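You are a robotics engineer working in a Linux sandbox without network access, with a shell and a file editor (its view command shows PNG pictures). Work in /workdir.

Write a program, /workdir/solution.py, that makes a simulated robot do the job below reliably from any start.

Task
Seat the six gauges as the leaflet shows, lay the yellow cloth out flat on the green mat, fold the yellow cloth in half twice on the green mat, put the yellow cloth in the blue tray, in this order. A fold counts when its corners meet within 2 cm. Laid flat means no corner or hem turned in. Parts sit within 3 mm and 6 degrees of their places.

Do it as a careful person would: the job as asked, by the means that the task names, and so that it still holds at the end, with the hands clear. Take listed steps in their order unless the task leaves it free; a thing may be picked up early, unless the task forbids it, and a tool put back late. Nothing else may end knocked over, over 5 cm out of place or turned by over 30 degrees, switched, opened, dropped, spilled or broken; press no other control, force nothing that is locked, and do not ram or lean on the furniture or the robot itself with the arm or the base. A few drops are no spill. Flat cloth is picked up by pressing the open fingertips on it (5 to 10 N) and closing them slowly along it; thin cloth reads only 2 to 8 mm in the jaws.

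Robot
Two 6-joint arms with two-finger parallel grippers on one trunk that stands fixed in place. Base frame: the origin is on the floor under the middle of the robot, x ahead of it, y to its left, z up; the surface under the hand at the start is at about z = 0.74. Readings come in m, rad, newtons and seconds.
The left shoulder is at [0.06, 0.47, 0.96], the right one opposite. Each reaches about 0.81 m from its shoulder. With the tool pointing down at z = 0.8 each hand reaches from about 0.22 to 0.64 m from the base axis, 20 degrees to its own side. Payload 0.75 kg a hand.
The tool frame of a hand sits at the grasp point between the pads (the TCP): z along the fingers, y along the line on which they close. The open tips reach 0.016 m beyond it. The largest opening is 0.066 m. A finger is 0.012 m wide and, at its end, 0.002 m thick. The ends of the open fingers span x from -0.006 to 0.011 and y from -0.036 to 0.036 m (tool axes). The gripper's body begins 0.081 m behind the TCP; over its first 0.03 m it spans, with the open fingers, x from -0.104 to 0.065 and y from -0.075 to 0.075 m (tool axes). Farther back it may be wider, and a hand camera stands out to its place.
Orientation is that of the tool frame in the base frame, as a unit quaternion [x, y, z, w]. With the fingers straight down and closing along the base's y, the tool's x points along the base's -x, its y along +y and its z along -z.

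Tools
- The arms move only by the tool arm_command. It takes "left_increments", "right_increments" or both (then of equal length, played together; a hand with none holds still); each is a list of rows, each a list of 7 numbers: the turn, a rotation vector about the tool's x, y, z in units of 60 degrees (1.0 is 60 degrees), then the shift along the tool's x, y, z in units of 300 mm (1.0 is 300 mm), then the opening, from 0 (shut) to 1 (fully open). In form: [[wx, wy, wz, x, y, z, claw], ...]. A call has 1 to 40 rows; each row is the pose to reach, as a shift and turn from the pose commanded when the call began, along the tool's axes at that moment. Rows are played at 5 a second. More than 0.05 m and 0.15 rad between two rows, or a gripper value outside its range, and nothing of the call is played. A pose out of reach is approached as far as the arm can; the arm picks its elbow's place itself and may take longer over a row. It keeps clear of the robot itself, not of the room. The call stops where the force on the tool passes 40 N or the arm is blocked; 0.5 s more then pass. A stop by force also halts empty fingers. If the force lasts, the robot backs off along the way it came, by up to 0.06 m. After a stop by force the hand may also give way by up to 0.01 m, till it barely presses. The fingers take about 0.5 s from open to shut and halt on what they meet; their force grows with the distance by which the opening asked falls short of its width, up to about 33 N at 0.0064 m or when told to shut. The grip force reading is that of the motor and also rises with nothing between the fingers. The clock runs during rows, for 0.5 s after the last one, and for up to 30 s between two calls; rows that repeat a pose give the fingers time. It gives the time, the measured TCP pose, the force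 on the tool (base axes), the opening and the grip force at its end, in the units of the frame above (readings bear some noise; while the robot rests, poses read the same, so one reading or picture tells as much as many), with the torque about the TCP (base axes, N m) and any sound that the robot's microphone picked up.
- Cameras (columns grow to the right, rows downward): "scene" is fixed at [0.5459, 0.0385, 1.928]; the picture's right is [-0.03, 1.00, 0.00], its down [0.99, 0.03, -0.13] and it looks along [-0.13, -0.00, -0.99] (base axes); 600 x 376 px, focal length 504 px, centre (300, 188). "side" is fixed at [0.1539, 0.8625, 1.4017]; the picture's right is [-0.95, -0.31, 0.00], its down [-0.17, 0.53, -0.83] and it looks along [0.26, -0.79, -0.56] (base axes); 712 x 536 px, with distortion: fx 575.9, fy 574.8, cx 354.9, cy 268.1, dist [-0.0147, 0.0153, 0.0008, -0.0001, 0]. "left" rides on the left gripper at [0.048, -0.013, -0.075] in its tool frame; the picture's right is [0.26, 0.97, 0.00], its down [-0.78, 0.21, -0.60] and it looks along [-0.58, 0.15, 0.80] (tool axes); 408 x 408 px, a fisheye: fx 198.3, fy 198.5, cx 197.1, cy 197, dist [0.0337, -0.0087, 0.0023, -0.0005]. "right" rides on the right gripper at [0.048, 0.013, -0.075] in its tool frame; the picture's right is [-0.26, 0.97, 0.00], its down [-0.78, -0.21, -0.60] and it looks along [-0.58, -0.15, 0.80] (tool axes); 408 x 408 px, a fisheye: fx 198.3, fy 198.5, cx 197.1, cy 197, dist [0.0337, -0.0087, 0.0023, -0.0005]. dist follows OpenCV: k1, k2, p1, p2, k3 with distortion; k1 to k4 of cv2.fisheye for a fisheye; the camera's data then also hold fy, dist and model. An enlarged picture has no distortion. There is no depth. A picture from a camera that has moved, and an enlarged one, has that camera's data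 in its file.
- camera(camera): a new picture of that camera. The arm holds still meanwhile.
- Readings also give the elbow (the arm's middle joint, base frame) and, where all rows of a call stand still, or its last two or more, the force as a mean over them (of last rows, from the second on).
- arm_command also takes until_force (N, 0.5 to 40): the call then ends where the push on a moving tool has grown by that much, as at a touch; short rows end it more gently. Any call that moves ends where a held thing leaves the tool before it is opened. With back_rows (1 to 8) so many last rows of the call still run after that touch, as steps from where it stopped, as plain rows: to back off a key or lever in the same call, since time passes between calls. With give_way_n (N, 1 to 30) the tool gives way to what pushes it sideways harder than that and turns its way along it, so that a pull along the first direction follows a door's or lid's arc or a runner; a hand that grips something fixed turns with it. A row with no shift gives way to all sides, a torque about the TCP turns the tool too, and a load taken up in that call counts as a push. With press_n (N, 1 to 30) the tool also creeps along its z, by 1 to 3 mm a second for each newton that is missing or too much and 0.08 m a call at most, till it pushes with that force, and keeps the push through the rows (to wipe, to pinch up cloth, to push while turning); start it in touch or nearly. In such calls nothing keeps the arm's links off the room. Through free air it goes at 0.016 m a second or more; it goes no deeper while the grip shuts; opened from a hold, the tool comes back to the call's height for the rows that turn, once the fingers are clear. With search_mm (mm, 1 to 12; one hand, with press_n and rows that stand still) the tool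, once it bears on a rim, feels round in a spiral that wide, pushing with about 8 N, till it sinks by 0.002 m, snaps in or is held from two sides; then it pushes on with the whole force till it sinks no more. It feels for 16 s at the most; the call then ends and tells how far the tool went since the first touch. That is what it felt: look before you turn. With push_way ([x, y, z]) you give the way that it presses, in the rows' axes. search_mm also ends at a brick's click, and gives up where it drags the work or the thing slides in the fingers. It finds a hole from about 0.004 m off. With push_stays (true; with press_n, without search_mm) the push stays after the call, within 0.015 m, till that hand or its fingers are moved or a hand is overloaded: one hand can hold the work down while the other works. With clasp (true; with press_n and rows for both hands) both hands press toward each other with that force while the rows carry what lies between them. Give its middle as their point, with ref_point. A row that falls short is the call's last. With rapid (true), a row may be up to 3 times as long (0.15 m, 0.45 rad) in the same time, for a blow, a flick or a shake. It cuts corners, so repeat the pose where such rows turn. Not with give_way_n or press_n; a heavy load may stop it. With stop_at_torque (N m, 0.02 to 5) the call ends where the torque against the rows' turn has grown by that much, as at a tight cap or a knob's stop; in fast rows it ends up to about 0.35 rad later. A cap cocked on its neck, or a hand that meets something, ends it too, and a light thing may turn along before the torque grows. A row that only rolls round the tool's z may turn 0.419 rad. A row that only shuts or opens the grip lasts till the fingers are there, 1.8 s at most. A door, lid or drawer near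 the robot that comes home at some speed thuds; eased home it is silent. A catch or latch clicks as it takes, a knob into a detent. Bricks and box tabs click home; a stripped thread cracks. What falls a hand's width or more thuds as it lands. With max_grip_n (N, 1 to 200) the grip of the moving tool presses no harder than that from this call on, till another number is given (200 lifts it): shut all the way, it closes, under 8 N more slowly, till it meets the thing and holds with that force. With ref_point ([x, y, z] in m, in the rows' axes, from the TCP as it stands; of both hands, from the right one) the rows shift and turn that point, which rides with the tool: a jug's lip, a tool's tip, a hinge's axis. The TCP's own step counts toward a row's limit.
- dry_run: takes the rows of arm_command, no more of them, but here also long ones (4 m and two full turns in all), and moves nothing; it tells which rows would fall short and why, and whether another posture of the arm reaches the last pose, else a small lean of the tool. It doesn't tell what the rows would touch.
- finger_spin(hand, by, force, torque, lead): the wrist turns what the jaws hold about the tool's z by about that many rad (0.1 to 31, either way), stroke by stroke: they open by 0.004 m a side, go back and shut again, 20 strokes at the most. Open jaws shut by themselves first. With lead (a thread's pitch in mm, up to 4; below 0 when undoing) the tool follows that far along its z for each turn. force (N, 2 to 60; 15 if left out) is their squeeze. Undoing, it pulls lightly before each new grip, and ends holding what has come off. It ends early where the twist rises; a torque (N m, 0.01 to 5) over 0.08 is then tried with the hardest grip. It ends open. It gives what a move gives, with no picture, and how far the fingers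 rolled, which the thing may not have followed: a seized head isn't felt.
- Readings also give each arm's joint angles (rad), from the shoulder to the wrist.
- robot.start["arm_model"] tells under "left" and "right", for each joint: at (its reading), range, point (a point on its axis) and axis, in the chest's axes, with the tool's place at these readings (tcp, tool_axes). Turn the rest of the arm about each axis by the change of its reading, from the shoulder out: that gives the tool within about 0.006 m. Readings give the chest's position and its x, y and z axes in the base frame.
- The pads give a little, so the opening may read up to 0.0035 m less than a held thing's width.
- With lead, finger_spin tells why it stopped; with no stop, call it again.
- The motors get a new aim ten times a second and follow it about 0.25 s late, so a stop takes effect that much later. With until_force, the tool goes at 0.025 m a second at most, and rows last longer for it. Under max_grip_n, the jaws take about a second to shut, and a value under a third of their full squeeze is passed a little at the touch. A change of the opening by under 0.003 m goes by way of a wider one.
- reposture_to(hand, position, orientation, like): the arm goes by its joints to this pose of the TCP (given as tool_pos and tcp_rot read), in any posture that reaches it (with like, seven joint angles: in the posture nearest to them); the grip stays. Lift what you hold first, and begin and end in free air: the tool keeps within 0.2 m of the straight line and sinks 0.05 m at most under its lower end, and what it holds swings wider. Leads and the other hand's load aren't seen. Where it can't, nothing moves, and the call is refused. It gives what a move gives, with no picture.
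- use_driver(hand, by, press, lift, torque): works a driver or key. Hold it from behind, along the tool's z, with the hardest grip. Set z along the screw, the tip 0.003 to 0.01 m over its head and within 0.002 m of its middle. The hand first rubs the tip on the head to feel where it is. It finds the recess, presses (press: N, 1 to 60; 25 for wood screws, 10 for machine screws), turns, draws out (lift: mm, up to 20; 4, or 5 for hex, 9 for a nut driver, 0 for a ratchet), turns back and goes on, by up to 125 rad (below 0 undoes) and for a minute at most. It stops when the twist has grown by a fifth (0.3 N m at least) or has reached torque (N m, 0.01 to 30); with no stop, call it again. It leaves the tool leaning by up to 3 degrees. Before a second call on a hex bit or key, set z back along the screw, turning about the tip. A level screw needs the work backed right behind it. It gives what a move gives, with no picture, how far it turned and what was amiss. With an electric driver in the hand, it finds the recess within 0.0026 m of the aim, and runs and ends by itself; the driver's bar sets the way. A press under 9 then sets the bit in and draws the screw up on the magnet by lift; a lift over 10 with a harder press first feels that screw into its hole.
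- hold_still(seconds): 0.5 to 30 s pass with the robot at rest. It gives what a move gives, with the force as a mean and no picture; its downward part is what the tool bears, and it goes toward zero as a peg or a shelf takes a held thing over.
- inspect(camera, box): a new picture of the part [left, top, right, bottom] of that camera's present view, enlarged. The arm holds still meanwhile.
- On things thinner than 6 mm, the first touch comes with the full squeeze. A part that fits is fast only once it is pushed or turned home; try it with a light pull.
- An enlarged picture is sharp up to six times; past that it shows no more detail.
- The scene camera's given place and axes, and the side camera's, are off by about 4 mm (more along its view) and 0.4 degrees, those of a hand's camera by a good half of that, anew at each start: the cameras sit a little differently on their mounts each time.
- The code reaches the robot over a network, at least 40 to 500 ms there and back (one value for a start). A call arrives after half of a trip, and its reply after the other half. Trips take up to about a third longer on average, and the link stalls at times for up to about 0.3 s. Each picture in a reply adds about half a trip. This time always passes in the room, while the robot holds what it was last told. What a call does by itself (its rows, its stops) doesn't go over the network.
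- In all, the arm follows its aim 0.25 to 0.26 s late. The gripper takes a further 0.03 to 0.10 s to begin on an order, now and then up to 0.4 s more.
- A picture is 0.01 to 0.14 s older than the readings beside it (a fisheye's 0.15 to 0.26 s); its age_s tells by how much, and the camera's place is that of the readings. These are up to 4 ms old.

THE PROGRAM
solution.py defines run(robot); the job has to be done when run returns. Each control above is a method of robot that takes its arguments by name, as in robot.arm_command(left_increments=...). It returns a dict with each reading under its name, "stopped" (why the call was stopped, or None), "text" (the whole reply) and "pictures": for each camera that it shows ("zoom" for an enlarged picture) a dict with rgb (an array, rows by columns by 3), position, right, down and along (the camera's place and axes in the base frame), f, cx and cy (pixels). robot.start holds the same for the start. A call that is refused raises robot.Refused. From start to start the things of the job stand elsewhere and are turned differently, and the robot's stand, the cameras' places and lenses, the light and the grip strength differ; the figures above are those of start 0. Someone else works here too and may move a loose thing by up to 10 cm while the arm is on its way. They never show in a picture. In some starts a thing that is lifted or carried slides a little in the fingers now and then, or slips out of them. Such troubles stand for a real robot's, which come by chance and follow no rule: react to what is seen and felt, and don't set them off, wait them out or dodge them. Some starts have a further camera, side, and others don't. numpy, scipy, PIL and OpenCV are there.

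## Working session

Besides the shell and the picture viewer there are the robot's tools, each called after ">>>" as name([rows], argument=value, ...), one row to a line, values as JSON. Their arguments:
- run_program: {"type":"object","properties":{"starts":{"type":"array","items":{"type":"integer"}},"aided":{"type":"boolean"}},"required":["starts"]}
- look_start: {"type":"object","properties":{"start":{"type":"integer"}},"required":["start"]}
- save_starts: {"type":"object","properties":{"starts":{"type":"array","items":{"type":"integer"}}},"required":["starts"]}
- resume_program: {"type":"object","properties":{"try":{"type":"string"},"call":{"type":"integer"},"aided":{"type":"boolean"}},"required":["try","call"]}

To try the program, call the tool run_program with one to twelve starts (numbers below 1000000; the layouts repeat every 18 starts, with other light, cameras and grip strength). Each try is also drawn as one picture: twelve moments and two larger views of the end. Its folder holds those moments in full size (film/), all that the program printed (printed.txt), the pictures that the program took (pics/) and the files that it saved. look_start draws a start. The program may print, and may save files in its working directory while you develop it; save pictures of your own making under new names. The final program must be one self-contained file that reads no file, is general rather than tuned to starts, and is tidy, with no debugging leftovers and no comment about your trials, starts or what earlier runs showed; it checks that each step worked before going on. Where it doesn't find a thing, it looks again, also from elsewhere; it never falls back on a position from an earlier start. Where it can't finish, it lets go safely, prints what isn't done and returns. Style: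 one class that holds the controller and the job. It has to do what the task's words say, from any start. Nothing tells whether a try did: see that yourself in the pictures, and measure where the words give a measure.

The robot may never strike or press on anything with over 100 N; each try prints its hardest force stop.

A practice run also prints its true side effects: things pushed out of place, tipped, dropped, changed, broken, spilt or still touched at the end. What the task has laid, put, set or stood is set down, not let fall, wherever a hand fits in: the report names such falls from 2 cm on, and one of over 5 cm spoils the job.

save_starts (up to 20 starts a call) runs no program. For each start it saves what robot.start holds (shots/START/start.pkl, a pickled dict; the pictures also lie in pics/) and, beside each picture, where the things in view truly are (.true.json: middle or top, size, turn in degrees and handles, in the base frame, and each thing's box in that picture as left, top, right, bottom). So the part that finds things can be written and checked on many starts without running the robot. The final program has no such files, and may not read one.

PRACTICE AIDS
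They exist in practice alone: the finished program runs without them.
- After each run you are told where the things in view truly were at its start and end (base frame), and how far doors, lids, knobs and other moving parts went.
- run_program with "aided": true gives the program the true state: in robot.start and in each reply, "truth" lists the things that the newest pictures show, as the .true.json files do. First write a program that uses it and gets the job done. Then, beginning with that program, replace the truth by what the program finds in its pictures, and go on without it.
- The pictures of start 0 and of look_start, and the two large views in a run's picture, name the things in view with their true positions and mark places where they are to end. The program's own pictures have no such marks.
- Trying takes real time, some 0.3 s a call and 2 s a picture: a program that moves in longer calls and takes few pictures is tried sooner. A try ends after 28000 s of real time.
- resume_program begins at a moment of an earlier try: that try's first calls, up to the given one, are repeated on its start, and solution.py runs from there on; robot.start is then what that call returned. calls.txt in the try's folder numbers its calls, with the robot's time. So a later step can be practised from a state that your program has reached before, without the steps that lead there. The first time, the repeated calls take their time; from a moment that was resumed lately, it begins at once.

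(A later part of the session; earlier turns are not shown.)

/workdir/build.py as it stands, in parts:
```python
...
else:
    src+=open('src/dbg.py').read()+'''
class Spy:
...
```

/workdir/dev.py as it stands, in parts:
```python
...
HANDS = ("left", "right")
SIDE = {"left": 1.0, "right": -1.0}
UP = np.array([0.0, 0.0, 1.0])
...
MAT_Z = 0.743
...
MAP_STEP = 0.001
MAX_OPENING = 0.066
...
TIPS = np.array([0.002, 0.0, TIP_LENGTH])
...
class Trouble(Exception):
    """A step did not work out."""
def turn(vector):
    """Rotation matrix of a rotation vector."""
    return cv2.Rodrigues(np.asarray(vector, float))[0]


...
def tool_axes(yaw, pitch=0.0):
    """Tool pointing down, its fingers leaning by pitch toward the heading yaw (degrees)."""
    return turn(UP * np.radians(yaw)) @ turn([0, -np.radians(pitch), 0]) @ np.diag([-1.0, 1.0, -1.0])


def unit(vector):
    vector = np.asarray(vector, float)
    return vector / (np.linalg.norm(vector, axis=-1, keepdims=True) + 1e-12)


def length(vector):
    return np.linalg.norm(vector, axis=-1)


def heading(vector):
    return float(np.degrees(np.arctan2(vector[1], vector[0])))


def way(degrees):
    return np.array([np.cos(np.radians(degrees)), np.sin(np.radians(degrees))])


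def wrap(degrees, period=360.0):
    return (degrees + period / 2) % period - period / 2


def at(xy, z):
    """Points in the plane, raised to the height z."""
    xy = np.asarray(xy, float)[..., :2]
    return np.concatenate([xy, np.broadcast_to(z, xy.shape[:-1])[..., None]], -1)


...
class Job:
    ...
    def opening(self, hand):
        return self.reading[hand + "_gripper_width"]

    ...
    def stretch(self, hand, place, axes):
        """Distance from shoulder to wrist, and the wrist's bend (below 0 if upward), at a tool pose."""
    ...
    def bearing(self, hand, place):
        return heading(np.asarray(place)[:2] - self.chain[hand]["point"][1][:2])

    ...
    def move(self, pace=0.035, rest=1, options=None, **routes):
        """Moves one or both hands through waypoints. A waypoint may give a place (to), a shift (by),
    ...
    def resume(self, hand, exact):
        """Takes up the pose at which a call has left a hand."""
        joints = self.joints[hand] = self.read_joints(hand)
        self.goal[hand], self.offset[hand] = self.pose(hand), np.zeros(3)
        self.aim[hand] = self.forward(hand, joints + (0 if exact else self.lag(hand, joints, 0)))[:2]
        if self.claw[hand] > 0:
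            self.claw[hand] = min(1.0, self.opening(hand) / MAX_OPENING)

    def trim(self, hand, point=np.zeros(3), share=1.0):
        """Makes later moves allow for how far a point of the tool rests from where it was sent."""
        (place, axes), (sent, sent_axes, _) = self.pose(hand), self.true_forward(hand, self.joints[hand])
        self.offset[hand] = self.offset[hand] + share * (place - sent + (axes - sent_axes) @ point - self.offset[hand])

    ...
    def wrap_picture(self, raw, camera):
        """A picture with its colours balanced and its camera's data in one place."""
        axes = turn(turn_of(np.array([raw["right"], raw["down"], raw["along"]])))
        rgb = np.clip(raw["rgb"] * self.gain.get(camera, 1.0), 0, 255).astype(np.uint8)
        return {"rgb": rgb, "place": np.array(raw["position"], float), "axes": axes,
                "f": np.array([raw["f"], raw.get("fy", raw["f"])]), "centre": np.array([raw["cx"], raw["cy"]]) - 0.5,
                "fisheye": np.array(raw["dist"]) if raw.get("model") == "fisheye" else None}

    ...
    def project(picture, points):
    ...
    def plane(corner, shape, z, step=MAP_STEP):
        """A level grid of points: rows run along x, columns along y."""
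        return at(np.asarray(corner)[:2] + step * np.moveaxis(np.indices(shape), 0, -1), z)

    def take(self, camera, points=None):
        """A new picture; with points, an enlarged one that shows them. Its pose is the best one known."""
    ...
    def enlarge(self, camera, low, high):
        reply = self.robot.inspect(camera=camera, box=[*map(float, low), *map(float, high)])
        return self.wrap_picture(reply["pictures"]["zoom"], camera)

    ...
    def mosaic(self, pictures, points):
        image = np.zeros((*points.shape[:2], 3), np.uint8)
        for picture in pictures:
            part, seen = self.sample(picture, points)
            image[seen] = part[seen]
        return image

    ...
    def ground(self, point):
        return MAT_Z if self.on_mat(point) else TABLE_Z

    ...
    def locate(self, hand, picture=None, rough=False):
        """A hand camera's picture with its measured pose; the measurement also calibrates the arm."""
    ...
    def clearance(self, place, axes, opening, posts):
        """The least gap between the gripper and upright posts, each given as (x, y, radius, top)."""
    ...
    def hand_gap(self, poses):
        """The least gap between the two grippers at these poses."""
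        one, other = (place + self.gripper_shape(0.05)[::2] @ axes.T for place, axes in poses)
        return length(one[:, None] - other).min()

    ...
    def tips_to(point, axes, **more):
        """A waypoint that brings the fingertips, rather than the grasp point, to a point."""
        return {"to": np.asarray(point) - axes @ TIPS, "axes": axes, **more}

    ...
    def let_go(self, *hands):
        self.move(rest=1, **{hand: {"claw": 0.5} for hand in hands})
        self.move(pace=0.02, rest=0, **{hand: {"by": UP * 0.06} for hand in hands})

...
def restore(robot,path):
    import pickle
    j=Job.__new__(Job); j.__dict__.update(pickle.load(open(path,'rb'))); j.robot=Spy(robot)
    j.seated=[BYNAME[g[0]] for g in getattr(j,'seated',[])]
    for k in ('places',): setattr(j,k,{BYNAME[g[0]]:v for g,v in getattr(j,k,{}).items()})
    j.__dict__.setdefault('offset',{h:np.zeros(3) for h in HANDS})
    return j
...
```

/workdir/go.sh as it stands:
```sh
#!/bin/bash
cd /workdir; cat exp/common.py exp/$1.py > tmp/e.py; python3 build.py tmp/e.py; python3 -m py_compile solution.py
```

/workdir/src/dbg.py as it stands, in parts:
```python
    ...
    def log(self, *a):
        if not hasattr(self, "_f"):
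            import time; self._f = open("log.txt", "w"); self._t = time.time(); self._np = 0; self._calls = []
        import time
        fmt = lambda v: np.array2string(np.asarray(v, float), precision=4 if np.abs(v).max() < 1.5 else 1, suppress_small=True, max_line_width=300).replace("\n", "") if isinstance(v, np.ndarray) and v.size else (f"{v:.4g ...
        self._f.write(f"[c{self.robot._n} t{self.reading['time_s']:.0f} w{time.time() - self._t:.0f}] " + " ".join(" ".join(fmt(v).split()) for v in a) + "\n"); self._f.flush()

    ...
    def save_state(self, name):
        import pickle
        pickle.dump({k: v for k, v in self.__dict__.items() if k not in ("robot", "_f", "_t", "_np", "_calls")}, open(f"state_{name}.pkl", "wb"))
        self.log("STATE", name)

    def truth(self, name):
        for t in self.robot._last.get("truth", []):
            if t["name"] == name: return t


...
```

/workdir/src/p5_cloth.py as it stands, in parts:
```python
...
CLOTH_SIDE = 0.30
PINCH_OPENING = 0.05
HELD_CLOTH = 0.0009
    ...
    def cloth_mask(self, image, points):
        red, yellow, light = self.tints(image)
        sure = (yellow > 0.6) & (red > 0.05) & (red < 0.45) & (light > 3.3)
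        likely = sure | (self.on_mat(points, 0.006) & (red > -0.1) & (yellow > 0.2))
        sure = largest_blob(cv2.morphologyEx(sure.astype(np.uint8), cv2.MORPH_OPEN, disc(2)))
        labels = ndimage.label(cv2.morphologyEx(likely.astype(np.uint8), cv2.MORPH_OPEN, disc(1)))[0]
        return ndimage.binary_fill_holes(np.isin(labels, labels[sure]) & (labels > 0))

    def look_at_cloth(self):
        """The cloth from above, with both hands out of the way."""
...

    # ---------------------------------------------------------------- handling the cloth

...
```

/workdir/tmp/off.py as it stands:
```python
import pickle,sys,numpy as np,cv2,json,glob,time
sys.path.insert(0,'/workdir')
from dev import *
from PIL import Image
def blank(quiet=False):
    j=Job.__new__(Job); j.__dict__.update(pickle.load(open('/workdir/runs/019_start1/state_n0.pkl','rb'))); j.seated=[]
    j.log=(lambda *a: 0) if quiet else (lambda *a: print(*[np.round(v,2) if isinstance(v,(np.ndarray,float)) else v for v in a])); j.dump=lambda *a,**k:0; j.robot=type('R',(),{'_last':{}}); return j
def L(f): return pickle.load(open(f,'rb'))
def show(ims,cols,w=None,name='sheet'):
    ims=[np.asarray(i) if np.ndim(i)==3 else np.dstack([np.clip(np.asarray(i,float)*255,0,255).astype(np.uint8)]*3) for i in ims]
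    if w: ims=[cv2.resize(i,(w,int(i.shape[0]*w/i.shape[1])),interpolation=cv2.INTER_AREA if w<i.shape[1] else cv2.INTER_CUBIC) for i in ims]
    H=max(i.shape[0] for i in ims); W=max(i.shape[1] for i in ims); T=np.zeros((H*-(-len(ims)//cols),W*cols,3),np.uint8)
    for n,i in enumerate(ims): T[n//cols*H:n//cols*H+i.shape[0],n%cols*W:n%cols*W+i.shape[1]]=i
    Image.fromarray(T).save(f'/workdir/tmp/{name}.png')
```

```bash
cd /workdir && cat src/p4_gauges.py
```

```text
#BEGIN CONSTANTS
STAND_TOP = 0.77
PEG_TOP = 0.784
STAND_SIZE = np.array([0.112, 0.208])
PLUG_FOOT = 0.022
Gauge = namedtuple("Gauge", "name radius height bore seat seat_radius seat_z rim_z")
GAUGES = (Gauge("green plug", 0.010, 0.076, 0, (0.030, 0.076), 0.0105, 0.754, STAND_TOP),
          Gauge("orange plug", 0.012, 0.076, 0, (0.030, 0.028), 0.0125, 0.754, STAND_TOP),
          Gauge("blue plug", 0.014, 0.076, 0, (0.030, -0.022), 0.0145, 0.754, STAND_TOP),
          Gauge("black plug", 0.016, 0.076, 0, (0.030, -0.074), 0.0165, 0.754, STAND_TOP),
          Gauge("small ring", 0.0215, 0.016, 0.009, (-0.025, 0.048), 0.0086, STAND_TOP, PEG_TOP),
          Gauge("large ring", 0.0265, 0.020, 0.014, (-0.025, -0.044), 0.0136, STAND_TOP, PEG_TOP))
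PAD = np.array([0.002, 0.0, 0.008])
ENTRY_LEAN = 10
#END CONSTANTS
    # ---------------------------------------------------------------- seeing the gauges

    @staticmethod
    def edge_field(image):
        """Edges as complex numbers with their direction doubled, about 1 strong along their ridge."""
        down, across = np.gradient(np.log(blur(image.astype(np.float32), 1.0) + 10), axis=(0, 1))
        field = ((down + 1j * across) ** 2).sum(-1)
        return field / (cv2.dilate(np.abs(field).astype(np.float32), disc(3)) + 0.02 ** 2)

    def is_steel(self, rgb):
        red, yellow, light = self.tints(rgb)
        return (red > -0.2) & (red < 0.11) & (yellow < 0.15) & (yellow > -0.3) & (light > 4.3)

    def find_circle(self, pictures, guess, reach, z, radii, steel=None, step=0.0005, avoid=()):
        """The best place near a guess for concentric level circles with, perhaps, a band of steel: place and score."""
        half = np.ceil((np.ones(2) * reach + max(radii)) / step).astype(int) + 4
        points = self.plane(np.asarray(guess)[:2] - half * step, 2 * half + 1, z, step)
        image = self.mosaic(pictures, points)
        field = self.edge_field(image)
        size = int(max(radii) / step) + 2
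        offset = np.arange(-size, size + 1)[:, None] + 1j * np.arange(-size, size + 1)
        rings = sum(np.clip(1 - np.abs(np.abs(offset) - radius / step), 0, 1) for radius in radii)
        kernel = rings / rings.sum() * np.exp(2j * np.angle(offset))
        score = sum(cv2.filter2D(part(field).astype(np.float32), -1, part(kernel)) for part in (np.real, np.imag))
        if steel:
            band = (np.abs(offset) * step > steel[0]) & (np.abs(offset) * step < steel[1])
            score *= cv2.filter2D(self.is_steel(image).astype(np.float32), -1, band / band.sum())
        score[(np.abs(points[..., :2] - guess[:2]) > reach).any(-1)] = 0
        for middle, radius in avoid:
            score[length(points[..., :2] - middle[:2]) < radius] = 0
        row, column = np.clip(np.unravel_index(score.argmax(), score.shape), 1, np.array(score.shape) - 2)
        near = np.s_[row - 1:row + 2, column - 1:column + 2]
        weight = (score[near] - score[near].min() + 1e-9) ** 2
        return (points[near][..., :2] * weight[..., None]).sum((0, 1)) / weight.sum(), float(score.max())

    def find_gauge(self, pictures, gauge, foot, reach, **more):
        """Where near a guess an upright gauge has its foot, going by its top face: place and score."""
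        radii = [gauge.radius, gauge.bore] if gauge.bore else [gauge.radius]
        steel = (max(gauge.bore + 0.002, 0.65 * gauge.radius), gauge.radius - 0.0012)
        place, score = self.find_circle(pictures, foot, reach, foot[2] + gauge.height, radii, steel, **more)
        return at(place, foot[2]), score

    def seat(self, gauge):
        """Where the foot of a seated gauge is."""
        middle, yaw = self.stand
        return at(middle + gauge.seat @ np.array([way(yaw), way(yaw + 90)]), gauge.seat_z)

    def fit_seats(self, pictures, reach):
        """Fits the stand to its holes and pegs, or to the gauges that sit there. Returns how well each fits."""
        layout, found = np.array([complex(*gauge.seat) for gauge in GAUGES]), []
        for gauge in GAUGES:
            empty = self.find_circle(pictures, self.seat(gauge), reach, gauge.rim_z, [gauge.seat_radius])
            found.append(max(empty, self.find_gauge(pictures, gauge, self.seat(gauge), reach), key=lambda hit: hit[1]))
        marks, scores = np.array([complex(*place[:2]) for place, _ in found]), np.array([score for _, score in found])
        weights = scores ** 4 + 1e-9
        for _ in range(6):
            middles = np.average(layout, weights=weights), np.average(marks, weights=weights)
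            spin = np.exp(1j * np.angle((weights * np.conj(layout - middles[0]) * (marks - middles[1])).sum()))
            middle = middles[1] - spin * middles[0]
            weights = scores ** 4 / (1 + (np.abs(middle + spin * layout - marks) / 0.001) ** 2) + 1e-9
        self.stand = np.array([middle.real, middle.imag]), np.degrees(np.angle(spin))
        return weights ** 0.25

    def find_stand(self, pictures):
        """Finds the brown stand from above."""
        points = self.plane(self.mat + [-0.22, 0.04], (215, 300), STAND_TOP, 0.002)
        red, yellow, light = self.tints(self.mosaic(pictures, points))
        brown = ((red > 0.06) & (red > yellow) & (light < 5.05) & (light > 3.6)).astype(np.uint8)
        brown = largest_blob(cv2.morphologyEx(brown, cv2.MORPH_OPEN, disc(2)))
        if brown.sum() * 0.002 ** 2 < 0.006:
            raise Trouble("the gauge stand is not in view")
        middle, size, angle = cv2.minAreaRect(points[brown][:, :2].astype(np.float32))
        fits = []
        for yaw in angle + 90 * (size[0] > size[1]) + np.array([0, 180]):
            self.stand = np.array(middle), yaw
            fits.append(([self.fit_seats(pictures, reach) for reach in (0.012, 0.003)][-1], self.stand))
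        quality, self.stand = max(fits, key=lambda fit: fit[0].sum())
        self.log("stand", quality, *self.stand)  #dbg
        if (quality > 0.4).sum() < 3:
            raise Trouble("the holes and pegs of the gauge stand are not in view")

    def fit_edges(self, picture, edges, moves, spans, doubts):
        """Lays a model's edges, given as pairs of close points, on those of a picture. Each move tells how
        the points shift with one parameter. Returns the parameters and how well each point then fits."""
        field = self.edge_field(cv2.resize(picture["rgb"], None, fx=2, fy=2, interpolation=cv2.INTER_CUBIC))
        along = np.diff(self.project(picture, edges), axis=1)[:, 0] @ [1j, 1]
        crossing = -np.conj(along / np.abs(along)) ** 2
        moves = np.array([np.broadcast_to(move, edges[:, 0].shape) for move in moves])

        def fits(changes):
            pixels = 2 * self.project(picture, edges[:, 0] + np.tensordot(changes, moves, 1)) + 0.5
            return (ndimage.map_coordinates(field, [pixels[..., 1], pixels[..., 0]], order=1) * crossing).real

        def search(change, chosen, scale, count):
            changes = np.tile(change, (count ** len(chosen), 1))
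            grid = list(itertools.product(np.linspace(-scale, scale, count), repeat=len(chosen)))
            changes[:, list(chosen)] += np.array(spans)[list(chosen)] * grid
            scores = fits(changes).mean(1) - 0.01 * np.log1p((changes / doubts) ** 2).sum(1)
            return scores.max(), changes[scores.argmax()]

        results = []
        for order in ((0, 1), (2, 3)), ((2, 3), (0, 1)), ((0, 2), (1, 3)):
            change = np.zeros(len(moves))
            for chosen in order:
                change = search(change, chosen, 1, 37)[1]
            results.append(search(search(change, (0, 1, 2), 0.2, 9)[1], range(3, len(moves)), 0.3, 9))
        change = max(results, key=lambda result: result[0])[1]
        for scale, chosen in itertools.product((0.15, 0.06, 0.03), itertools.combinations(range(len(moves)), 2)):
            change = search(change, chosen, scale, 7)[1]
        return change, fits(change[None])[0]

    @staticmethod
    def arc(middle, radius, front, side, angles):
        """Edges along a circle."""
        return [[middle + radius * way(angle + nudge) @ [front, side] for nudge in (0, 1)] for angle in angles]

    def fit_stand(self, picture):
        """Fits the stand to a hand camera's picture. Returns how much higher than known it seems from there."""
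        middle, yaw = self.stand
        edges = []
        for side in range(4):
            out, along = at(way(yaw + 90 * side), 0), at(way(yaw + 90 * side + 90), 0)
            centre, half = at(middle, 0) + out * STAND_SIZE[side % 2] / 2, STAND_SIZE[1 - side % 2] / 2 - 0.01
            for z in [STAND_TOP] + [TABLE_Z] * int((picture["place"] - centre) @ out > 0.01):
                edges += [centre + z * UP + np.outer([slide, slide + 0.001], along) for slide in np.arange(-half, half, 0.004)]
        for gauge in GAUGES:
            edges += self.arc(at(self.seat(gauge), gauge.rim_z), gauge.seat_radius, *np.eye(3)[:2], range(0, 360, 20))
        edges = np.array(edges)
        edges = edges[length(self.project(picture, edges[:, 0]) - picture["centre"]) < 205]
        below = at(picture["place"], STAND_TOP)
        change, fits = self.fit_edges(picture, edges, [*np.eye(3)[:2], np.cross(UP, edges[:, 0] - below), UP],
                                      [0.007, 0.007, 0.05, 0.004], [0.004, 0.004, 0.02, 0.002])
        self.log("fit stand", change * [1e3, 1e3, 57.3, 1e3], (fits > 0.6).sum(), len(fits))  #dbg
        if (fits > 0.6).sum() < max(28, 0.15 * len(fits)):
            raise Trouble("the gauge stand is no longer where it stood")
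        self.stand = middle + change[:2] + change[2] * np.cross(UP, at(middle, 0) - below)[:2], yaw + np.degrees(change[2])
        return change[3]

    def fit_held(self, picture, gauge):
        """Fits the held gauge's rims to a picture, to renew its foot and its axis in the tool's axes."""
        place, axes = self.tool_pose("left", picture)
        up = axes @ self.held[1]
        top = place + axes @ self.held[0] + gauge.height * up
        side = unit(np.cross(up, picture["place"] - top))
        front = np.cross(side, up)
        rims = [(0, gauge.radius, 180), (gauge.height, gauge.radius, 66)]
        rims += [(0, gauge.bore, 180)] if gauge.bore else [(0.008, gauge.radius, 60), (gauge.height - PLUG_FOOT, gauge.radius, 110)]
        edges = np.concatenate([self.arc(top - depth * up, radius, front, side, range(-half, half, 6))
                                for depth, radius, half in rims])
        pad = place + axes @ PAD
        moves = [axes[:, 0], axes[:, 2], *(np.cross(axis, edges[:, 0] - pad) for axis in (side, front)), axes[:, 1]]
        change, fits = self.fit_edges(picture, edges, moves, [0.012, 0.012, 0.3, 0.15, 0.002], [0.002, 0.002, 0.05, 0.03, 0.001])
        self.log("held", gauge.name, change * [1e3, 1e3, 57.3, 57.3, 1e3], fits.mean())  #dbg
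        if fits.mean() < 0.27:
            raise Trouble(f"the {gauge.name} gauge has shifted in the fingers")
        swing = turn(change[2:4] @ [side, front] @ axes)
        self.held = PAD + swing @ (self.held[0] - PAD) + change[[0, 4, 1]], swing @ self.held[1]

    def on_stand(self, point, margin=0.0):
        middle, yaw = self.stand
        return (np.abs(np.array([way(yaw), way(yaw + 90)]) @ (point[:2] - middle)) < STAND_SIZE / 2 - margin).all()

    def spot_gauges(self, pictures, middle, reach):
        """Adds the upright gauges that pictures show to those known."""
        for least in (0.65, 0.55, 0.48):
            for gauge in [gauge for gauge in GAUGES[::-1] if gauge not in self.places]:
                taken = [(place, other.radius + gauge.radius - 0.003) for other, place in self.places.items()]
                place, score = self.find_gauge(pictures, gauge, at(middle, TABLE_Z), reach, step=MAP_STEP, avoid=taken)
                if score > least:
                    self.places[gauge] = self.along_sight(pictures[0], gauge, place)

    def along_sight(self, picture, gauge, foot, z=None):
        """The foot of a gauge whose top looks as if it stood at this one, if it is at another height."""
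        pixel = self.project(picture, foot + UP * gauge.height)
        if z is None:
            z = STAND_TOP if self.on_stand(self.along_sight(picture, gauge, foot, STAND_TOP)) else self.ground(foot)
        return at(self.on_plane(picture, pixel, z + gauge.height), z)

    def look_at_gauges(self, pictures=None):
        """Finds the stand, the gauges that stand upright, and the outlines of everything else."""
        low, high = self.mat + [-0.22, 0.0], self.mat + [0.21, 0.64]
        if pictures is None:
            self.park(*HANDS)
            pictures = [self.take("scene")] + self.take_tiles(low, high)
        self.dump("gauges", pictures=pictures, mat=self.mat, truth=self.robot._last.get("truth"))  #dbg
        self.find_stand(pictures)
        self.overhead = pictures[0]
        self.seated = [gauge for gauge in self.seated if self.find_gauge(pictures, gauge, self.seat(gauge), 0.0025)[1] > 0.42]
        self.places = {gauge: self.seat(gauge) for gauge in self.seated}
        self.spot_gauges(pictures, (low + high) / 2, (high - low) / 2)
        for middle in self.mat + [[-0.05, 0.46], [0.06, 0.34], [-0.07, 0.24]]:
            if len(self.places) < len(GAUGES):
                place = at(middle - [0.03, 0], 0.92)
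                self.reach_over("left", place, self.easy_axes("left", place, pitch=15), 1.0)
                picture = self.locate("left")
                for gauge in GAUGES:
                    if gauge not in self.places and self.sits(picture, gauge):
                        self.seated.append(gauge)
                        self.places[gauge] = self.seat(gauge)
                self.spot_gauges([picture], middle, 0.14)
        points = self.plane(low, ((high - low) / 0.002).astype(int), TABLE_Z + 0.01, 0.002)
        things = cv2.morphologyEx(1 - self.is_bench(self.mosaic(pictures, points), 0), cv2.MORPH_OPEN, disc(2))
        seen = cv2.erode(self.sample(pictures[0], points)[1].astype(np.uint8), disc(4)) > 0
        self.outlines = points[(things > cv2.erode(things, disc(1))) & seen][::2, :2]
        self.log("gauges", {g.name: np.round(p, 4).tolist() for g, p in self.places.items()}, len(self.outlines))  #dbg

    def sits(self, picture, gauge):
        """Whether a hand camera's picture shows a gauge fully down in its seat."""
        place, score = self.find_gauge([picture], gauge, self.seat(gauge), 0.005)
        self.log("check", gauge.name, (place - self.seat(gauge)) * 1e3, score)  #dbg
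        return score > 0.42 and length(place - self.seat(gauge)) < 0.004

    def posts(self, but=None):
        """The things around the stand as upright posts, leaving out one gauge."""
        outlines = self.outlines
        if but in self.places:
            outlines = outlines[length(outlines - self.places[but][:2]) > but.radius + 0.008]
        posts = [(x, y, gauge.radius, z + gauge.height) for gauge, (x, y, z) in self.places.items() if gauge != but]
        return np.array(posts + [(*point, 0.001, STAND_TOP) for point in outlines])

    # ---------------------------------------------------------------- handling the gauges

    @staticmethod
    def grip_place(gauge, foot, axes):
        """Where the tool is when it holds a gauge whose foot is at this point."""
        return foot + UP * (0.0125 if gauge.bore else gauge.height - 0.004) - axes @ PAD

    def grip_yaw(self, gauge, foot, pitch, posts, play, lean=0):
        """The best heading for the hand at a gauge with its foot at this point: cost and heading."""
        bearing, best = self.bearing("left", foot), (np.inf, None)
        for swing in sorted(range(-130, 131, 10), key=abs):
            axes, leant = (tool_axes(bearing + swing, pitch - more) for more in (0, lean))
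            place = self.grip_place(gauge, foot, axes)
            distances, bends = np.array([self.stretch("left", place, axes), self.stretch("left", place, leant)]).T
            cost = 0.1 * abs(swing) + 300 * max(0, 0.28 - distances.min()) + 300 * max(0, distances.max() - 0.53)
            cost += 30 * max(0, 0.55 - bends.min())
            if cost < best[0] and 0.2 < distances.min() and distances.max() < 0.57 and 0.3 < bends.min() and bends.max() < 2:
                gap = self.clearance(place, axes, min(MAX_OPENING, 2 * gauge.radius + play), posts)
                cost += 3000 * max(0, 0.008 - gap) + 1000 * (gap < 0.002)
                best = min(best, (cost, bearing + swing))
        return best

    def plan_transfer(self, gauge):
        """Orientations of the hand for taking a gauge and for seating it, with the same lean."""
        if gauge not in self.places:
            raise Trouble(f"the {gauge.name} gauge is not in view")
        posts, plans = self.posts(but=gauge), []
        seat, lean = self.seat(gauge), -ENTRY_LEAN if gauge.bore else ENTRY_LEAN
        for pitch in range(2, 47, 4):
            take = self.grip_yaw(gauge, self.places[gauge], pitch, posts, 0.016)
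            put = self.grip_yaw(gauge, seat, pitch, posts[posts[:, 3] > STAND_TOP], 0.006, lean)
            plans.append((take[0] + put[0] + 0.3 * abs(pitch - 14), pitch, take[1], put[1]))
        cost, pitch, take, put = min(plans)
        self.log("plan", gauge.name, cost, pitch, take, put)  #dbg
        if not np.isfinite(cost):
            raise Trouble(f"the {gauge.name} gauge is out of reach")
        return tool_axes(take, pitch), tool_axes(put, pitch)

    @staticmethod
    def claw_for(gauge, play):
        return min(1.0, (2 * gauge.radius + play) / MAX_OPENING)

    def lower_to(self, grip):
        """Lowers the open left hand to a place, again if it comes to rest beside it."""
        for _ in range(3):
            self.trim("left")
            self.move(pace=0.012, left=[{"to": grip + UP * 0.035}, {"to": grip}])
            miss = self.pose("left")[0] - grip
            if length(miss[:2]) < 0.0025 and abs(miss[2]) < 0.003:
                return

    def hover(self, gauge, axes):
        """Looks at a gauge from just above it. Returns where its foot is, or None if it is in its seat."""
        foot = self.places[gauge]
        raised = self.on_stand(foot, -0.01)
        self.reach_over("left", self.grip_place(gauge, foot, axes) + UP * (0.06 if raised else 0.045), axes, self.claw_for(gauge, 0.016))
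        picture = self.locate("left")
        if raised:
            self.fit_stand(picture)
            if self.sits(picture, gauge):
                return None
            guesses = [self.along_sight(self.overhead, gauge, foot, z) for z in np.arange(TABLE_Z, PEG_TOP + 0.006, 0.002)]
            hits = [self.find_gauge([picture], gauge, guess, 0.003) for guess in guesses]
            foot = max(zip(hits, guesses), key=lambda hit: hit[0][1] - 40 * length(hit[0][0] - hit[1]))[0][0]
        place, score = self.find_gauge([picture], gauge, foot, 0.01)
        self.log("hover", gauge.name, place, (place - foot) * 1e3, score); self.dump("hover", picture=picture, gauge=gauge.name, foot=foot)  #dbg
        if score < 0.42:
            raise Trouble(f"the {gauge.name} gauge is no longer where it stood")
        return place

    def pick_gauge(self, gauge, foot, axes):
        """Grips a gauge that stands upright, and notes its foot and its axis in the tool's axes."""
        self.lower_to(self.grip_place(gauge, foot, axes))
        place, axes = self.pose("left")
        self.move(rest=0, left={"claw": 0, "rows": 2})
        self.log("GRIP", gauge.name, self.opening("left"), (foot - place) @ axes * 1e3)  #dbg
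        if abs(self.opening("left") - 2 * gauge.radius + 0.001) > 0.0025:
            raise Trouble(f"the fingers missed the {gauge.name} gauge")
        self.held = (foot - place) @ axes * [1, 0, 1], UP @ axes

    def sight(self, gauge):
        """Looks at the held gauge and at the stand. Returns where the gauge's foot is from its seat's rim."""
        picture = self.locate("left")
        self.dump("sight", picture=picture, gauge=gauge.name, held=self.held, stand=self.stand)  #dbg
        self.fit_held(picture, gauge)
        rise = self.fit_stand(picture)
        place, axes = self.tool_pose("left", picture)
        self.log("SIGHT", (place + axes @ self.held[0] - at(self.seat(gauge), gauge.rim_z + rise)) * 1e3, np.degrees((axes @ self.held[1])[:2]))  #dbg
        return place + axes @ self.held[0] - at(self.seat(gauge), gauge.rim_z + rise)

    def foot_to(self, point, axes, lean=np.zeros(3)):
        """A waypoint near these tool axes that stands the held gauge on a point, upright but for a lean."""
        foot, up = self.held
        axes = turn(lean) @ turn(np.cross(axes @ up, UP)) @ axes
        return {"to": point - axes @ foot, "axes": axes}

    def enter_seat(self, gauge, axes):
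        """Slides the tilted gauge outward and down to its seat, where its low edge catches and centres it."""
        ahead = unit(at(axes[:, 2], 0))
        frame = np.array([ahead, np.cross(UP, ahead), UP])
        lean = frame[1] * np.radians(-ENTRY_LEAN if gauge.bore else ENTRY_LEAN)
        self.carry(at(self.seat(gauge) - 0.02 * ahead, gauge.rim_z + 0.03), axes)
        self.sight(gauge)
        self.trim("left", self.held[0])
        for aside in (0, 0, 0.0007, -0.0007, 0, 0.0014, -0.0014):
            rim, start = at(self.seat(gauge), gauge.rim_z), np.array([-0.006, aside, 0.004])
            self.move(pace=0.007, left=[self.foot_to(rim + shift @ frame, axes, lean)
                                        for shift in ([-0.018, aside, 0.022], [-0.012, aside, 0.011])])
            self.move(pace=0.004, left={"by": start @ frame - self.sight(gauge)})
            off = frame @ self.sight(gauge) - start
            self.log("MISS", 0, off * 1e3)  #dbg
            if abs(off[1]) < 0.0018 and off[0] < 0.003:
                steps = np.array([[0.005, 0, -0.0037] - off, [0.003, 0, -0.002], [0.0005, 0, -0.003]])
                self.move(pace=0.003, left=[{"by": step @ frame} for step in steps])
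                off = self.sight(gauge)
                self.log("TRY", frame @ off * 1e3, np.degrees(frame[:2] @ self.pose("left")[1] @ self.held[1]))  #dbg
                if length(off[:2]) < 0.0028 and -0.002 <= off[2] < 0.0007:
                    self.move(pace=0.003, left=self.foot_to(at(self.seat(gauge), gauge.rim_z - 0.005), axes))
                    off = self.sight(gauge)
                    self.log("MORE", frame @ off * 1e3, np.degrees(frame[:2] @ self.pose("left")[1] @ self.held[1]))  #dbg
                if length(off[:2]) < 0.003 and off[2] < -0.002:
                    self.move(pace=0.004, left=[self.foot_to(self.seat(gauge) + UP * depth, axes) for depth in (0.009, -0.001)])
                    off = self.sight(gauge)
                    self.log("DEEP", frame @ off * 1e3, np.degrees(frame[:2] @ self.pose("left")[1] @ self.held[1]))  #dbg
                    if length(off[:2]) < 0.004 and gauge.rim_z + off[2] < gauge.seat_z + 0.006:
                        return
            self.move(pace=0.007, rest=0, left={"by": UP * (0.014 - off[2])})
        raise Trouble(f"the {gauge.name} gauge does not enter its seat")

    def release(self, gauge):
        self.held = None
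        self.move(rest=0, left={"claw": self.claw_for(gauge, 0.008), "rows": 2})
        self.move(pace=0.015, left={"by": UP * 0.05})

    def carry(self, point, axes):
        """Carries the held gauge, over the others if it is far, until its foot is at a point."""
        place, now_axes = self.goal["left"]
        foot, route = place + now_axes @ self.held[0], []
        for part in np.linspace(0, 1, 4 * int(length((point - foot)[:2]) > 0.03)):
            turned = turn(part * turn_of(axes @ now_axes.T)) @ now_axes
            for lean in np.radians(range(0, 50, 3)):
                waypoint = self.foot_to(at(foot + part * (point - foot), 0.845), turned, lean * turned[:, 1])
                if self.stretch("left", waypoint["to"], waypoint["axes"])[1] > 0.4:
                    break
            route.append(waypoint)
        self.move(pace=0.03, left=route + [self.foot_to(point, axes)])

    def set_down(self, gauge):
        """Stands the held gauge on a free place that is in easy reach."""
        posts, axes = self.posts(but=gauge), self.goal["left"][1]
        pitch = np.degrees(np.arccos(-(turn(np.cross(axes @ self.held[1], UP)) @ axes)[2, 2]))
        spots = self.plane(self.mat + [-0.15, 0.06], (8, 14), TABLE_Z, 0.03).reshape(-1, 3)
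        room = (length(spots[:, None, :2] - posts[:, :2]) - posts[:, 2]).min(1)
        plans = [(*self.grip_yaw(gauge, spot, pitch, posts, 0.008), index) for index, spot in enumerate(spots)
                 if room[index] > 0.04 and self.on_mat(spot, 0.035) == self.on_mat(spot, -0.035) and not self.on_stand(spot)]
        _, yaw, index = min(plans, key=lambda plan: plan[0] - 200 * min(room[plan[2]], 0.08) - 5 * self.on_mat(spots[plan[2]]))
        foot, axes = at(spots[index], self.ground(spots[index])), tool_axes(yaw, pitch)
        self.carry(foot + UP * 0.03, axes)
        with contextlib.suppress(Trouble):
            self.fit_held(self.locate("left"), gauge)
        self.trim("left", self.held[0])
        self.move(pace=0.006, left=self.foot_to(foot - UP * 0.002, axes))
        self.release(gauge)

    def free_hand(self):
        """Opens the left hand, after lowering whatever gauge it still holds onto what is below."""
        if self.held is not None and self.opening("left") > 0.01:
            place, axes = self.goal["left"]
            with contextlib.suppress(Trouble):
                self.move(pace=0.008, options={"until_force": 15},
                          left=self.foot_to(at(place + axes @ self.held[0], TABLE_Z - 0.002), axes))
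        self.held = None
        self.move(rest=0, left={"claw": max(self.claw["left"], min(1.0, (self.opening("left") + 0.008) / MAX_OPENING))})

    def seat_gauge(self, gauge):
        """Takes one gauge to its seat; if that fails while it is held, it is set down again."""
        take, put = self.plan_transfer(gauge)
        foot = self.hover(gauge, take)
        if foot is not None:
            self.pick_gauge(gauge, foot, take)
            try:
                self.enter_seat(gauge, put)
            except Trouble as trouble:
                self.log("TROUBLE held", trouble)  #dbg
                if self.opening("left") > gauge.radius:
                    self.set_down(gauge)
                raise
            self.release(gauge)
            picture = self.locate("left")
            self.fit_stand(picture)
            if not self.sits(picture, gauge):
                raise Trouble(f"the {gauge.name} gauge does not sit in its place")
        self.seated.append(gauge)
        self.places[gauge] = self.seat(gauge)

    def seat_gauges(self):
        """Seats the plugs and then the rings, as the leaflet shows, and checks them from above."""
        self.look_at_gauges(self.tiles)
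        self.park("right")
        for _ in range(8):
            try:
                for gauge in GAUGES:
                    if gauge not in self.seated:
                        self.save_state(f"g{self.robot._n}")  #dbg
                        self.seat_gauge(gauge)
            except Trouble as trouble:
                print("Trying again:", trouble)
                self.log("TROUBLE", trouble)  #dbg
                self.free_hand()
            self.look_at_gauges()
            if len(self.seated) == len(GAUGES):
                return
        raise Trouble("not all gauges could be seated")
```

```bash
cd /workdir && python3 build.py && cat > tmp/feas.py <<'E'
import sys; sys.path.insert(0,'/workdir/tmp')
from off import *
j=blank(True)
for h in HANDS: j.error[h]*=0
print({h:np.round(np.degrees(j.chain[h]['range'])).tolist() for h in HANDS})
def lean_for(h,point,axes):
    across=at(way(j.bearing(h,point)-90),0)
    for lean in sorted(range(-30,91,2),key=abs):
        pose=j.tips_to(point,turn(across*np.radians(lean))@axes); d,b=j.stretch(h,pose['to'],pose['axes'])
        if d<0.56 and 0.4<b<2.0: return np.degrees(np.arccos(-pose['axes'][2,2]))
    return 999
def path(c,t,span,pts,pitch):
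    out=[]
    for s,z in pts:
        out.append(max(lean_for(h,at(c+s*way(t)+way(t+90)*SIDE[h]*span/2,z),tool_axes(t-90*SIDE[h],pitch)) for h in HANDS))
    return out
M=[(.461,-.03),(.511,.02),(.461,-.13),(.511,-.08),(.561,-.03),(.461,.07),(.511,-.03),(.461,-.08)]
for m in M:
    m=np.array(m); print(m)
    for t in (45,-45,60,-60):
        res=[]
        for dx in (-0.025,0):
          for dy in (-0.035,0,0.035):
            S=m+[dx,dy]; H=S-0.075*way(t)
            L=path(H,t,0.276,[(-0.075,1.06),(0.125,0.885),(0.012,0.753)],14)
            t2=t-90*np.sign(t); E=S-0.136*way(t2)
            L2=path(E,t2,0.12,[(0,0.745)],32)
            res.append((max(L[0]*.6,L[1]*.6,L[2],L2[0]),dx,dy,np.round(L+L2).tolist()))
        print('  ',t,min(res))
E
python3 tmp/feas.py
```

```text
{'left': [[-175.0, 175.0], [-104.0, 70.0], [2.0, 178.0], [-175.0, 175.0], [-105.0, 126.0], [-175.0, 175.0]], 'right': [[-175.0, 175.0], [-104.0, 70.0], [2.0, 178.0], [-175.0, 175.0], [-105.0, 126.0], [-175.0, 175.0]]}
[ 0.461 -0.03 ]
   45 (np.float64(32.0), -0.025, -0.035, [27.0, 24.0, 14.0, 32.0])
   -45 (np.float64(32.0), -0.025, -0.035, [17.0, 45.0, 16.0, 32.0])
   60 (np.float64(32.0), -0.025, -0.035, [41.0, 31.0, 14.0, 32.0])
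   -60 (np.float64(32.0), -0.025, 0, [21.0, 47.0, 17.0, 32.0])
[0.511 0.02 ]
   45 (np.float64(32.0), -0.025, -0.035, [22.0, 42.0, 15.0, 32.0])
   -45 (np.float64(32.0), -0.025, -0.035, [18.0, 48.0, 17.0, 32.0])
   60 (np.float64(32.0), -0.025, -0.035, [34.0, 52.0, 20.0, 32.0])
   -60 (np.float64(32.0), -0.025, 0, [34.0, 50.0, 20.0, 32.0])
[ 0.461 -0.13 ]
   45 (np.float64(32.0), -0.025, 0, [43.0, 18.0, 14.0, 32.0])
   -45 (np.float64(33.835821553751316), -0.025, 0.035, [20.0, 53.0, 20.0, 34.0])
   60 (np.float64(32.0), -0.025, 0.035, [47.0, 27.0, 14.0, 32.0])
   -60 (599.4, -0.025, -0.035, [37.0, 999.0, 43.0, 40.0])
[ 0.511 -0.08 ]
   45 (np.float64(32.0), -0.025, 0.035, [27.0, 37.0, 14.0, 32.0])
   -45 (np.float64(32.27309622942099), -0.025, 0.035, [21.0, 54.0, 20.0, 32.0])
   60 (np.float64(32.0), -0.025, 0, [48.0, 39.0, 16.0, 32.0])
   -60 (599.4, -0.025, -0.035, [39.0, 999.0, 41.0, 32.0])
[ 0.561 -0.03 ]
   45 (np.float64(32.03792072227363), -0.025, 0, [30.0, 52.0, 19.0, 32.0])
   -45 (599.4, -0.025, -0.035, [31.0, 999.0, 33.0, 36.0])
   60 (np.float64(33.66304387016233), -0.025, -0.035, [48.0, 56.0, 23.0, 32.0])
   -60 (599.4, -0.025, -0.035, [41.0, 999.0, 44.0, 32.0])
[0.461 0.07 ]
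   45 (np.float64(32.0), -0.025, -0.035, [15.0, 39.0, 14.0, 32.0])
   -45 (np.float64(32.0), -0.025, -0.035, [21.0, 29.0, 14.0, 32.0])
   60 (np.float64(32.0), -0.025, -0.035, [19.0, 49.0, 18.0, 32.0])
   -60 (np.float64(32.0), -0.025, -0.035, [34.0, 35.0, 14.0, 32.0])
[ 0.511 -0.03 ]
   45 (np.float64(32.0), -0.025, -0.035, [31.0, 35.0, 14.0, 32.0])
   -45 (np.float64(32.0), -0.025, 0, [19.0, 50.0, 18.0, 32.0])
   60 (np.float64(32.0), -0.025, -0.035, [44.0, 41.0, 15.0, 32.0])
   -60 (np.float64(32.20408590785707), -0.025, 0.035, [32.0, 54.0, 22.0, 32.0])
[ 0.461 -0.08 ]
   45 (np.float64(32.0), -0.025, -0.035, [39.0, 18.0, 14.0, 32.0])
   -45 (np.float64(32.0), -0.025, 0, [18.0, 49.0, 17.0, 32.0])
   60 (np.float64(32.0), -0.025, -0.035, [53.0, 25.0, 19.0, 32.0])
   -60 (np.float64(32.0), -0.025, 0.035, [21.0, 51.0, 20.0, 32.0])
```

```bash
cd /workdir && cp exp/common.py exp/common_old.py && cp src/p5_cloth.py tmp/p5_old.py && python3 - <<'E'
s=open('src/p5_cloth.py').read()
i=s.index('    # ---------------------------------------------------------------- handling the cloth')
s=s[:i]+'''    @staticmethod
    def corners_of(cloth, yaw):
        """The corners of an oblong cloth seen along about this heading: near left, near right, far right, far left."""
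        outline = cloth["outline"]
        yaw += wrap(cv2.minAreaRect((outline / MAP_STEP).astype(np.float32))[2] - yaw, 90)
        return np.array([outline[np.argmax(outline @ way(yaw + angle))] for angle in (135, 225, 315, 45)])

    def glance(self, hand, middle, reach=0.12):
        """The points around a middle at which a hand's camera shows cloth lying on the bench."""
        points = self.plane(np.asarray(middle)[:2] - reach, (int(2 * reach / MAP_STEP),) * 2, MAT_Z + 0.002)
        image = self.mosaic([self.locate(hand)], points)
        mask = self.cloth_mask(image, points)
        self.trace_mask("g" + hand[0], image, mask)  #dbg
        return points[mask][:, :2]

    # ---------------------------------------------------------------- handling the cloth

    def plan_pinch(self, hand, point, across):
        """The best way to pinch at a point, closing along one of the headings across: cost and pose."""
        bearing, plans = self.bearing(hand, point), []
        for yaw in bearing + np.arange(-100, 101, 5):
            skew = min(abs(wrap(yaw + 90 - wanted, 180)) + extra for wanted, extra in across)
            plans.append((skew + 0.03 * abs(yaw - bearing), yaw))
        best = np.inf, None
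        for cost, yaw in sorted(plans):
            for pitch in range(14, 45, 3):
                total = cost + 0.3 * pitch + max(0, pitch - 35)
                if total >= best[0]:
                    break
                pose = self.tips_to(at(point, self.ground(point)), tool_axes(yaw, pitch), claw=PINCH_OPENING / MAX_OPENING)
                distance, bend = self.stretch(hand, pose["to"], pose["axes"])
                if (0.26 < distance < 0.565 and 0.4 < bend < 2
                        and self.clearance(pose["to"], pose["axes"], PINCH_OPENING, self.around) > 0.006):
                    best = total, pose
        return best

    def plan_scoop(self, hem, out, yaw, pitch, opening=0.042, tilt=8, lead=0.006):
        """A pinch for several layers: the outer finger starts on the mat beside their hem and sweeps them up."""
        out = at(way(out), 0)
        axes = turn(np.cross(UP, out) * np.radians(tilt)) @ tool_axes(yaw, pitch)
        half = axes[:, 1] * np.sign(axes[:, 1] @ out) * opening / 2
        return self.tips_to(at(hem, MAT_Z) + lead * out - half, axes, claw=opening / MAX_OPENING, sweep=half * [-1, -1, 1])

    def pinch(self, poses):
        """Presses the open fingertips of one or both hands on the cloth, closes them and lifts it a little."""
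        def each(waypoint):
            return {hand: waypoint(pose) for hand, pose in poses.items()}

        self.move(**each(lambda pose: [dict(pose, to=at(pose["to"], 0.9)), {"by": UP * (pose["to"][2] - 0.865)}]))
        for hand in poses:
            self.locate(hand)
            self.trim(hand)
        self.move(pace=0.012, **each(lambda pose: {"to": pose["to"] + UP * 0.005}))
        push = {"press_n": 6.5, "push_way": unit(sum(-UP @ pose["axes"] for pose in poses.values())).tolist()}
        self.move(rest=0, options=push, **each(lambda pose: {"rows": 5}))
        self.trace_tips("pre", poses)  #dbg
        with contextlib.suppress(Trouble):
            self.move(rest=0, **each(lambda pose: {"claw": 0, "by": pose.get("sweep", 0.0), "rows": 6 if "sweep" in pose else 3}))
        with contextlib.suppress(Trouble):
            self.move(rest=0, **each(lambda pose: {"claw": 0}))
        with contextlib.suppress(Trouble):
            self.move(pace=0.012, **each(lambda pose: {"claw": 0, "by": UP * 0.025}))
        for hand in poses:
            self.aim[hand] = self.aim[hand][0] + UP * (self.pose(hand)[0] - self.goal[hand][0]), self.aim[hand][1]
        self.log("PINCH", *[f"{self.opening(h) * 1e3:.1f}mm {self.reading[h + '_finger_force']}N" for h in poses])  #dbg
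        self.trace_tips("pin", poses)  #dbg
        self.check_hold(*poses)

    def check_hold(self, *hands):
        for hand in hands:
            if self.opening(hand) < HELD_CLOTH:
                raise Trouble(f"the {hand} hand does not hold the cloth")

    def within_reach(self, hand, point, axes):
        """A waypoint for the fingertips with these axes, leant outward or inward only as far as reach demands."""
        across = at(way(self.bearing(hand, point) - 90), 0)
        for lean in sorted(range(-30, 91), key=abs):
            pose = self.tips_to(point, turn(across * np.radians(lean)) @ axes)
            distance, bend = self.stretch(hand, pose["to"], pose["axes"])
            if distance < 0.56 and 0.4 < bend < 2.0:
                return pose
        raise Trouble(f"the {hand} hand cannot reach {np.round(point, 2)}")

    @staticmethod
    def hold_of(poses):
        """How two hands will hold the cloth after these pinches."""
        left, right = (poses[hand]["to"] + poses[hand].get("sweep", 0.0) + poses[hand]["axes"] @ TIPS for hand in HANDS)
        yaw = wrap(heading(left - right) - 90)
        axes = {hand: turn(-UP * np.radians(yaw)) @ poses[hand]["axes"] for hand in HANDS}
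        return Hold((left + right)[:2] / 2, yaw, length((left - right)[:2]) - 0.002, axes)

    def abreast(self, hold, path):
        """Routes for both hands with the cloth between them; a path lists their middle, height and heading."""
        return {hand: [self.within_reach(hand, at(middle + way(yaw + 90) * SIDE[hand] * hold.span / 2, z),
                                         turn(UP * np.radians(yaw)) @ hold.axes[hand]) for middle, z, yaw in path]
                for hand in HANDS}

'''
s=s.replace('#END CONSTANTS','Hold = namedtuple("Hold", "middle yaw span axes")\n#END CONSTANTS')
open('src/p5_cloth.py','w').write(s)
open('src/dbg.py','a').write('''
    pics = False

    def shot(self, name, rgb):
        cv2.imwrite(f"z_{self.robot._n:04d}_{name}.jpg", rgb[..., ::-1])

    def trace_mask(self, name, image, mask):
        if self.pics:
            v = image.copy(); cv2.drawContours(v, cv2.findContours(mask.astype(np.uint8), 0, 1)[0], -1, (255, 0, 255)); self.shot(name, v)

    def trace_tips(self, name, hands, r=0.05):
        for h in hands if self.pics else ():
            p, A = self.pose(h)
            self.shot(name + h[0], self.take(h, p + (TIPS + r * np.array(list(itertools.product([-1, 1], [-1.2, 1.2], [0])))) @ A.T)["rgb"])

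    def trace_side(self, name, c, r=0.2):
        if not self.pics: return
        if "side" not in self.frames:
            try: self.frames["side"] = self.wrap_picture(self.robot.camera(camera="side")["pictures"]["side"], "side")
            except Exception: self.frames["side"] = None
        if self.frames["side"] is None: return
        px = self.project(self.frames["side"], np.asarray(c) + r * np.array(list(itertools.product([-.8, .8], [-1, 1], [-.7, .7]))))
        self.shot(name, self.enlarge("side", np.clip(px.min(0), 0, [690, 510]), np.clip(px.max(0), 20, [712, 536]))["rgb"])

    def trace_cloth(self, name, cloth):
        t = self.truth("yellow cloth"); rect = cv2.minAreaRect((cloth["outline"] * 1e3).astype(np.float32))
        self.log("CLOTH", name, "area", cloth["area"] / 0.09, "rect", np.sort(rect[1]), round(wrap(rect[2], 90)), "mid", cloth["middle"] - self.mat)
        if t:
            k = np.array(t["own_corners"])
            self.log("  TRUE", t["lies_open"], t["top_z"], "gaps", np.array([round(length(a - b) * 1e3) for a, b in itertools.combinations(k, 2)]), "z", (k[:, 2] - MAT_Z) * 1e3)
        self.shot(name, cloth["image"]); self.save_state(name)
''')
E
cat > src/p6_fold.py <<'E'
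#BEGIN CONSTANTS
FOLD_YAW = 45
#END CONSTANTS
    # ---------------------------------------------------------------- folding

    def hang_path(self, hold, middle, yaw, z):
        """A path that peels the held cloth off the bench and turns it once it hangs free."""
        rise = hold.middle + 0.03 * way(hold.yaw)
        return [(rise, 0.86, hold.yaw), (rise, 0.97, hold.yaw), ((rise + middle) / 2, z, (hold.yaw + yaw) / 2), (middle, z, yaw)]

    def fold(self, poses, hem, yaw, width, beyond, low):
        """Hangs the cloth from one hem, lays its lower half on the mat and brings the held hem down on the other."""
        hold = self.hold_of(poses)
        hang = self.abreast(hold, self.hang_path(hold, hem - 0.075 * way(yaw), yaw, 1.06))
        lay = self.abreast(hold, [(hem + far * way(yaw), z, yaw) for far, z in ((-0.05, 1.02), (0.015, 0.95), (0.125, 0.875), (0.09, 0.855))])
        self.pinch(poses)
        self.move(pace=0.03, rest=4, **hang)
        self.check_hold(*HANDS)
        self.trace_side("hang", at(hem, 0.9))  #dbg
        self.move(pace=0.02, **lay)
        self.trace_side("top", at(hem + 0.08 * way(yaw), 0.8))  #dbg
        for path in [(0.03, 0.79)], [(0.005, low + 0.012), (0, low)]:
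            corners = []
            for hand in HANDS:
                points = self.glance(hand, hem + 0.03 * way(yaw) + way(yaw + 90) * SIDE[hand] * width / 2)
                corners.append(points[np.argmax(points @ way(yaw + 135 * SIDE[hand]))])
            self.log("HEM", (np.mean(corners, 0) - hem) @ np.array([way(yaw), way(yaw + 90)]).T, wrap(heading(corners[0] - corners[1]) - 90 - yaw), length(corners[0] - corners[1]))  #dbg
            hem, yaw = np.mean(corners, 0), wrap(heading(corners[0] - corners[1]) - 90)
            self.move(pace=0.015, **self.abreast(hold, [(hem + (beyond + far) * way(yaw), z, yaw) for far, z in path]))
        self.trace_tips("end", HANDS)  #dbg
        self.let_go(*HANDS)

    def hem_pinches(self, corners):
        """Pinches for both hands at the near corners of a single layer."""
        along, poses = heading(corners[0] - corners[1]), {}
        for hand, corner in zip(HANDS, corners):
            point = corner - 0.012 * SIDE[hand] * way(along) + 0.010 * way(along - 90)
            poses[hand] = self.plan_pinch(hand, point, [(along - 90, 0)])[1]
        return poses

    def fold_once(self, cloth):
        hem = self.mat + [-0.015, 0] - 0.075 * way(FOLD_YAW)
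        self.fold(self.hem_pinches(self.corners_of(cloth, 0)), hem, FOLD_YAW, CLOTH_SIDE, 0.012, 0.753)

    def fold_again(self, cloth):
        corners = self.corners_of(cloth, FOLD_YAW - 90)
        along = heading(corners[0] - corners[1])
        poses = {hand: self.plan_scoop(corner - 0.014 * SIDE[hand] * way(along), along + 90, along + 90 + 90 * SIDE[hand], 32)
                 for hand, corner in zip(HANDS, corners)}
        self.log("gap", self.hand_gap([(poses[h]["to"], poses[h]["axes"]) for h in HANDS]))  #dbg
        hem = np.array([self.mat[0] - 0.12, np.clip(-0.06, self.mat[1] - 0.1, self.mat[1] + 0.1)])
        self.fold(poses, hem, 0, CLOTH_SIDE / 2, 0.018, 0.757)

E
cat > exp/common.py <<'E'

def adopt(robot,path):
    j=restore(robot,path); j.reading=robot.start
    for h in HANDS:
        j.claw[h]=j.opening(h)/MAX_OPENING if j.opening(h)>0.012 else 0
        j.resume(h,False)
    return j
def look(j,name,r=0.17):
    cloth=j.look_at_cloth(); j.trace_cloth(name,cloth); j.trace_side(name+'s',at(cloth['middle'],0.75),r); return cloth
E
cat > exp/e22.py <<'E'
def run(robot):
    j=adopt(robot,'/workdir/runs/029_start11/state_n4.pkl'); j.pics=True
    j.fold_once(look(j,'a'))
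    j.fold_again(look(j,'b'))
    look(j,'c',0.11)
E
./go.sh e22
```

```text
(no output)
```

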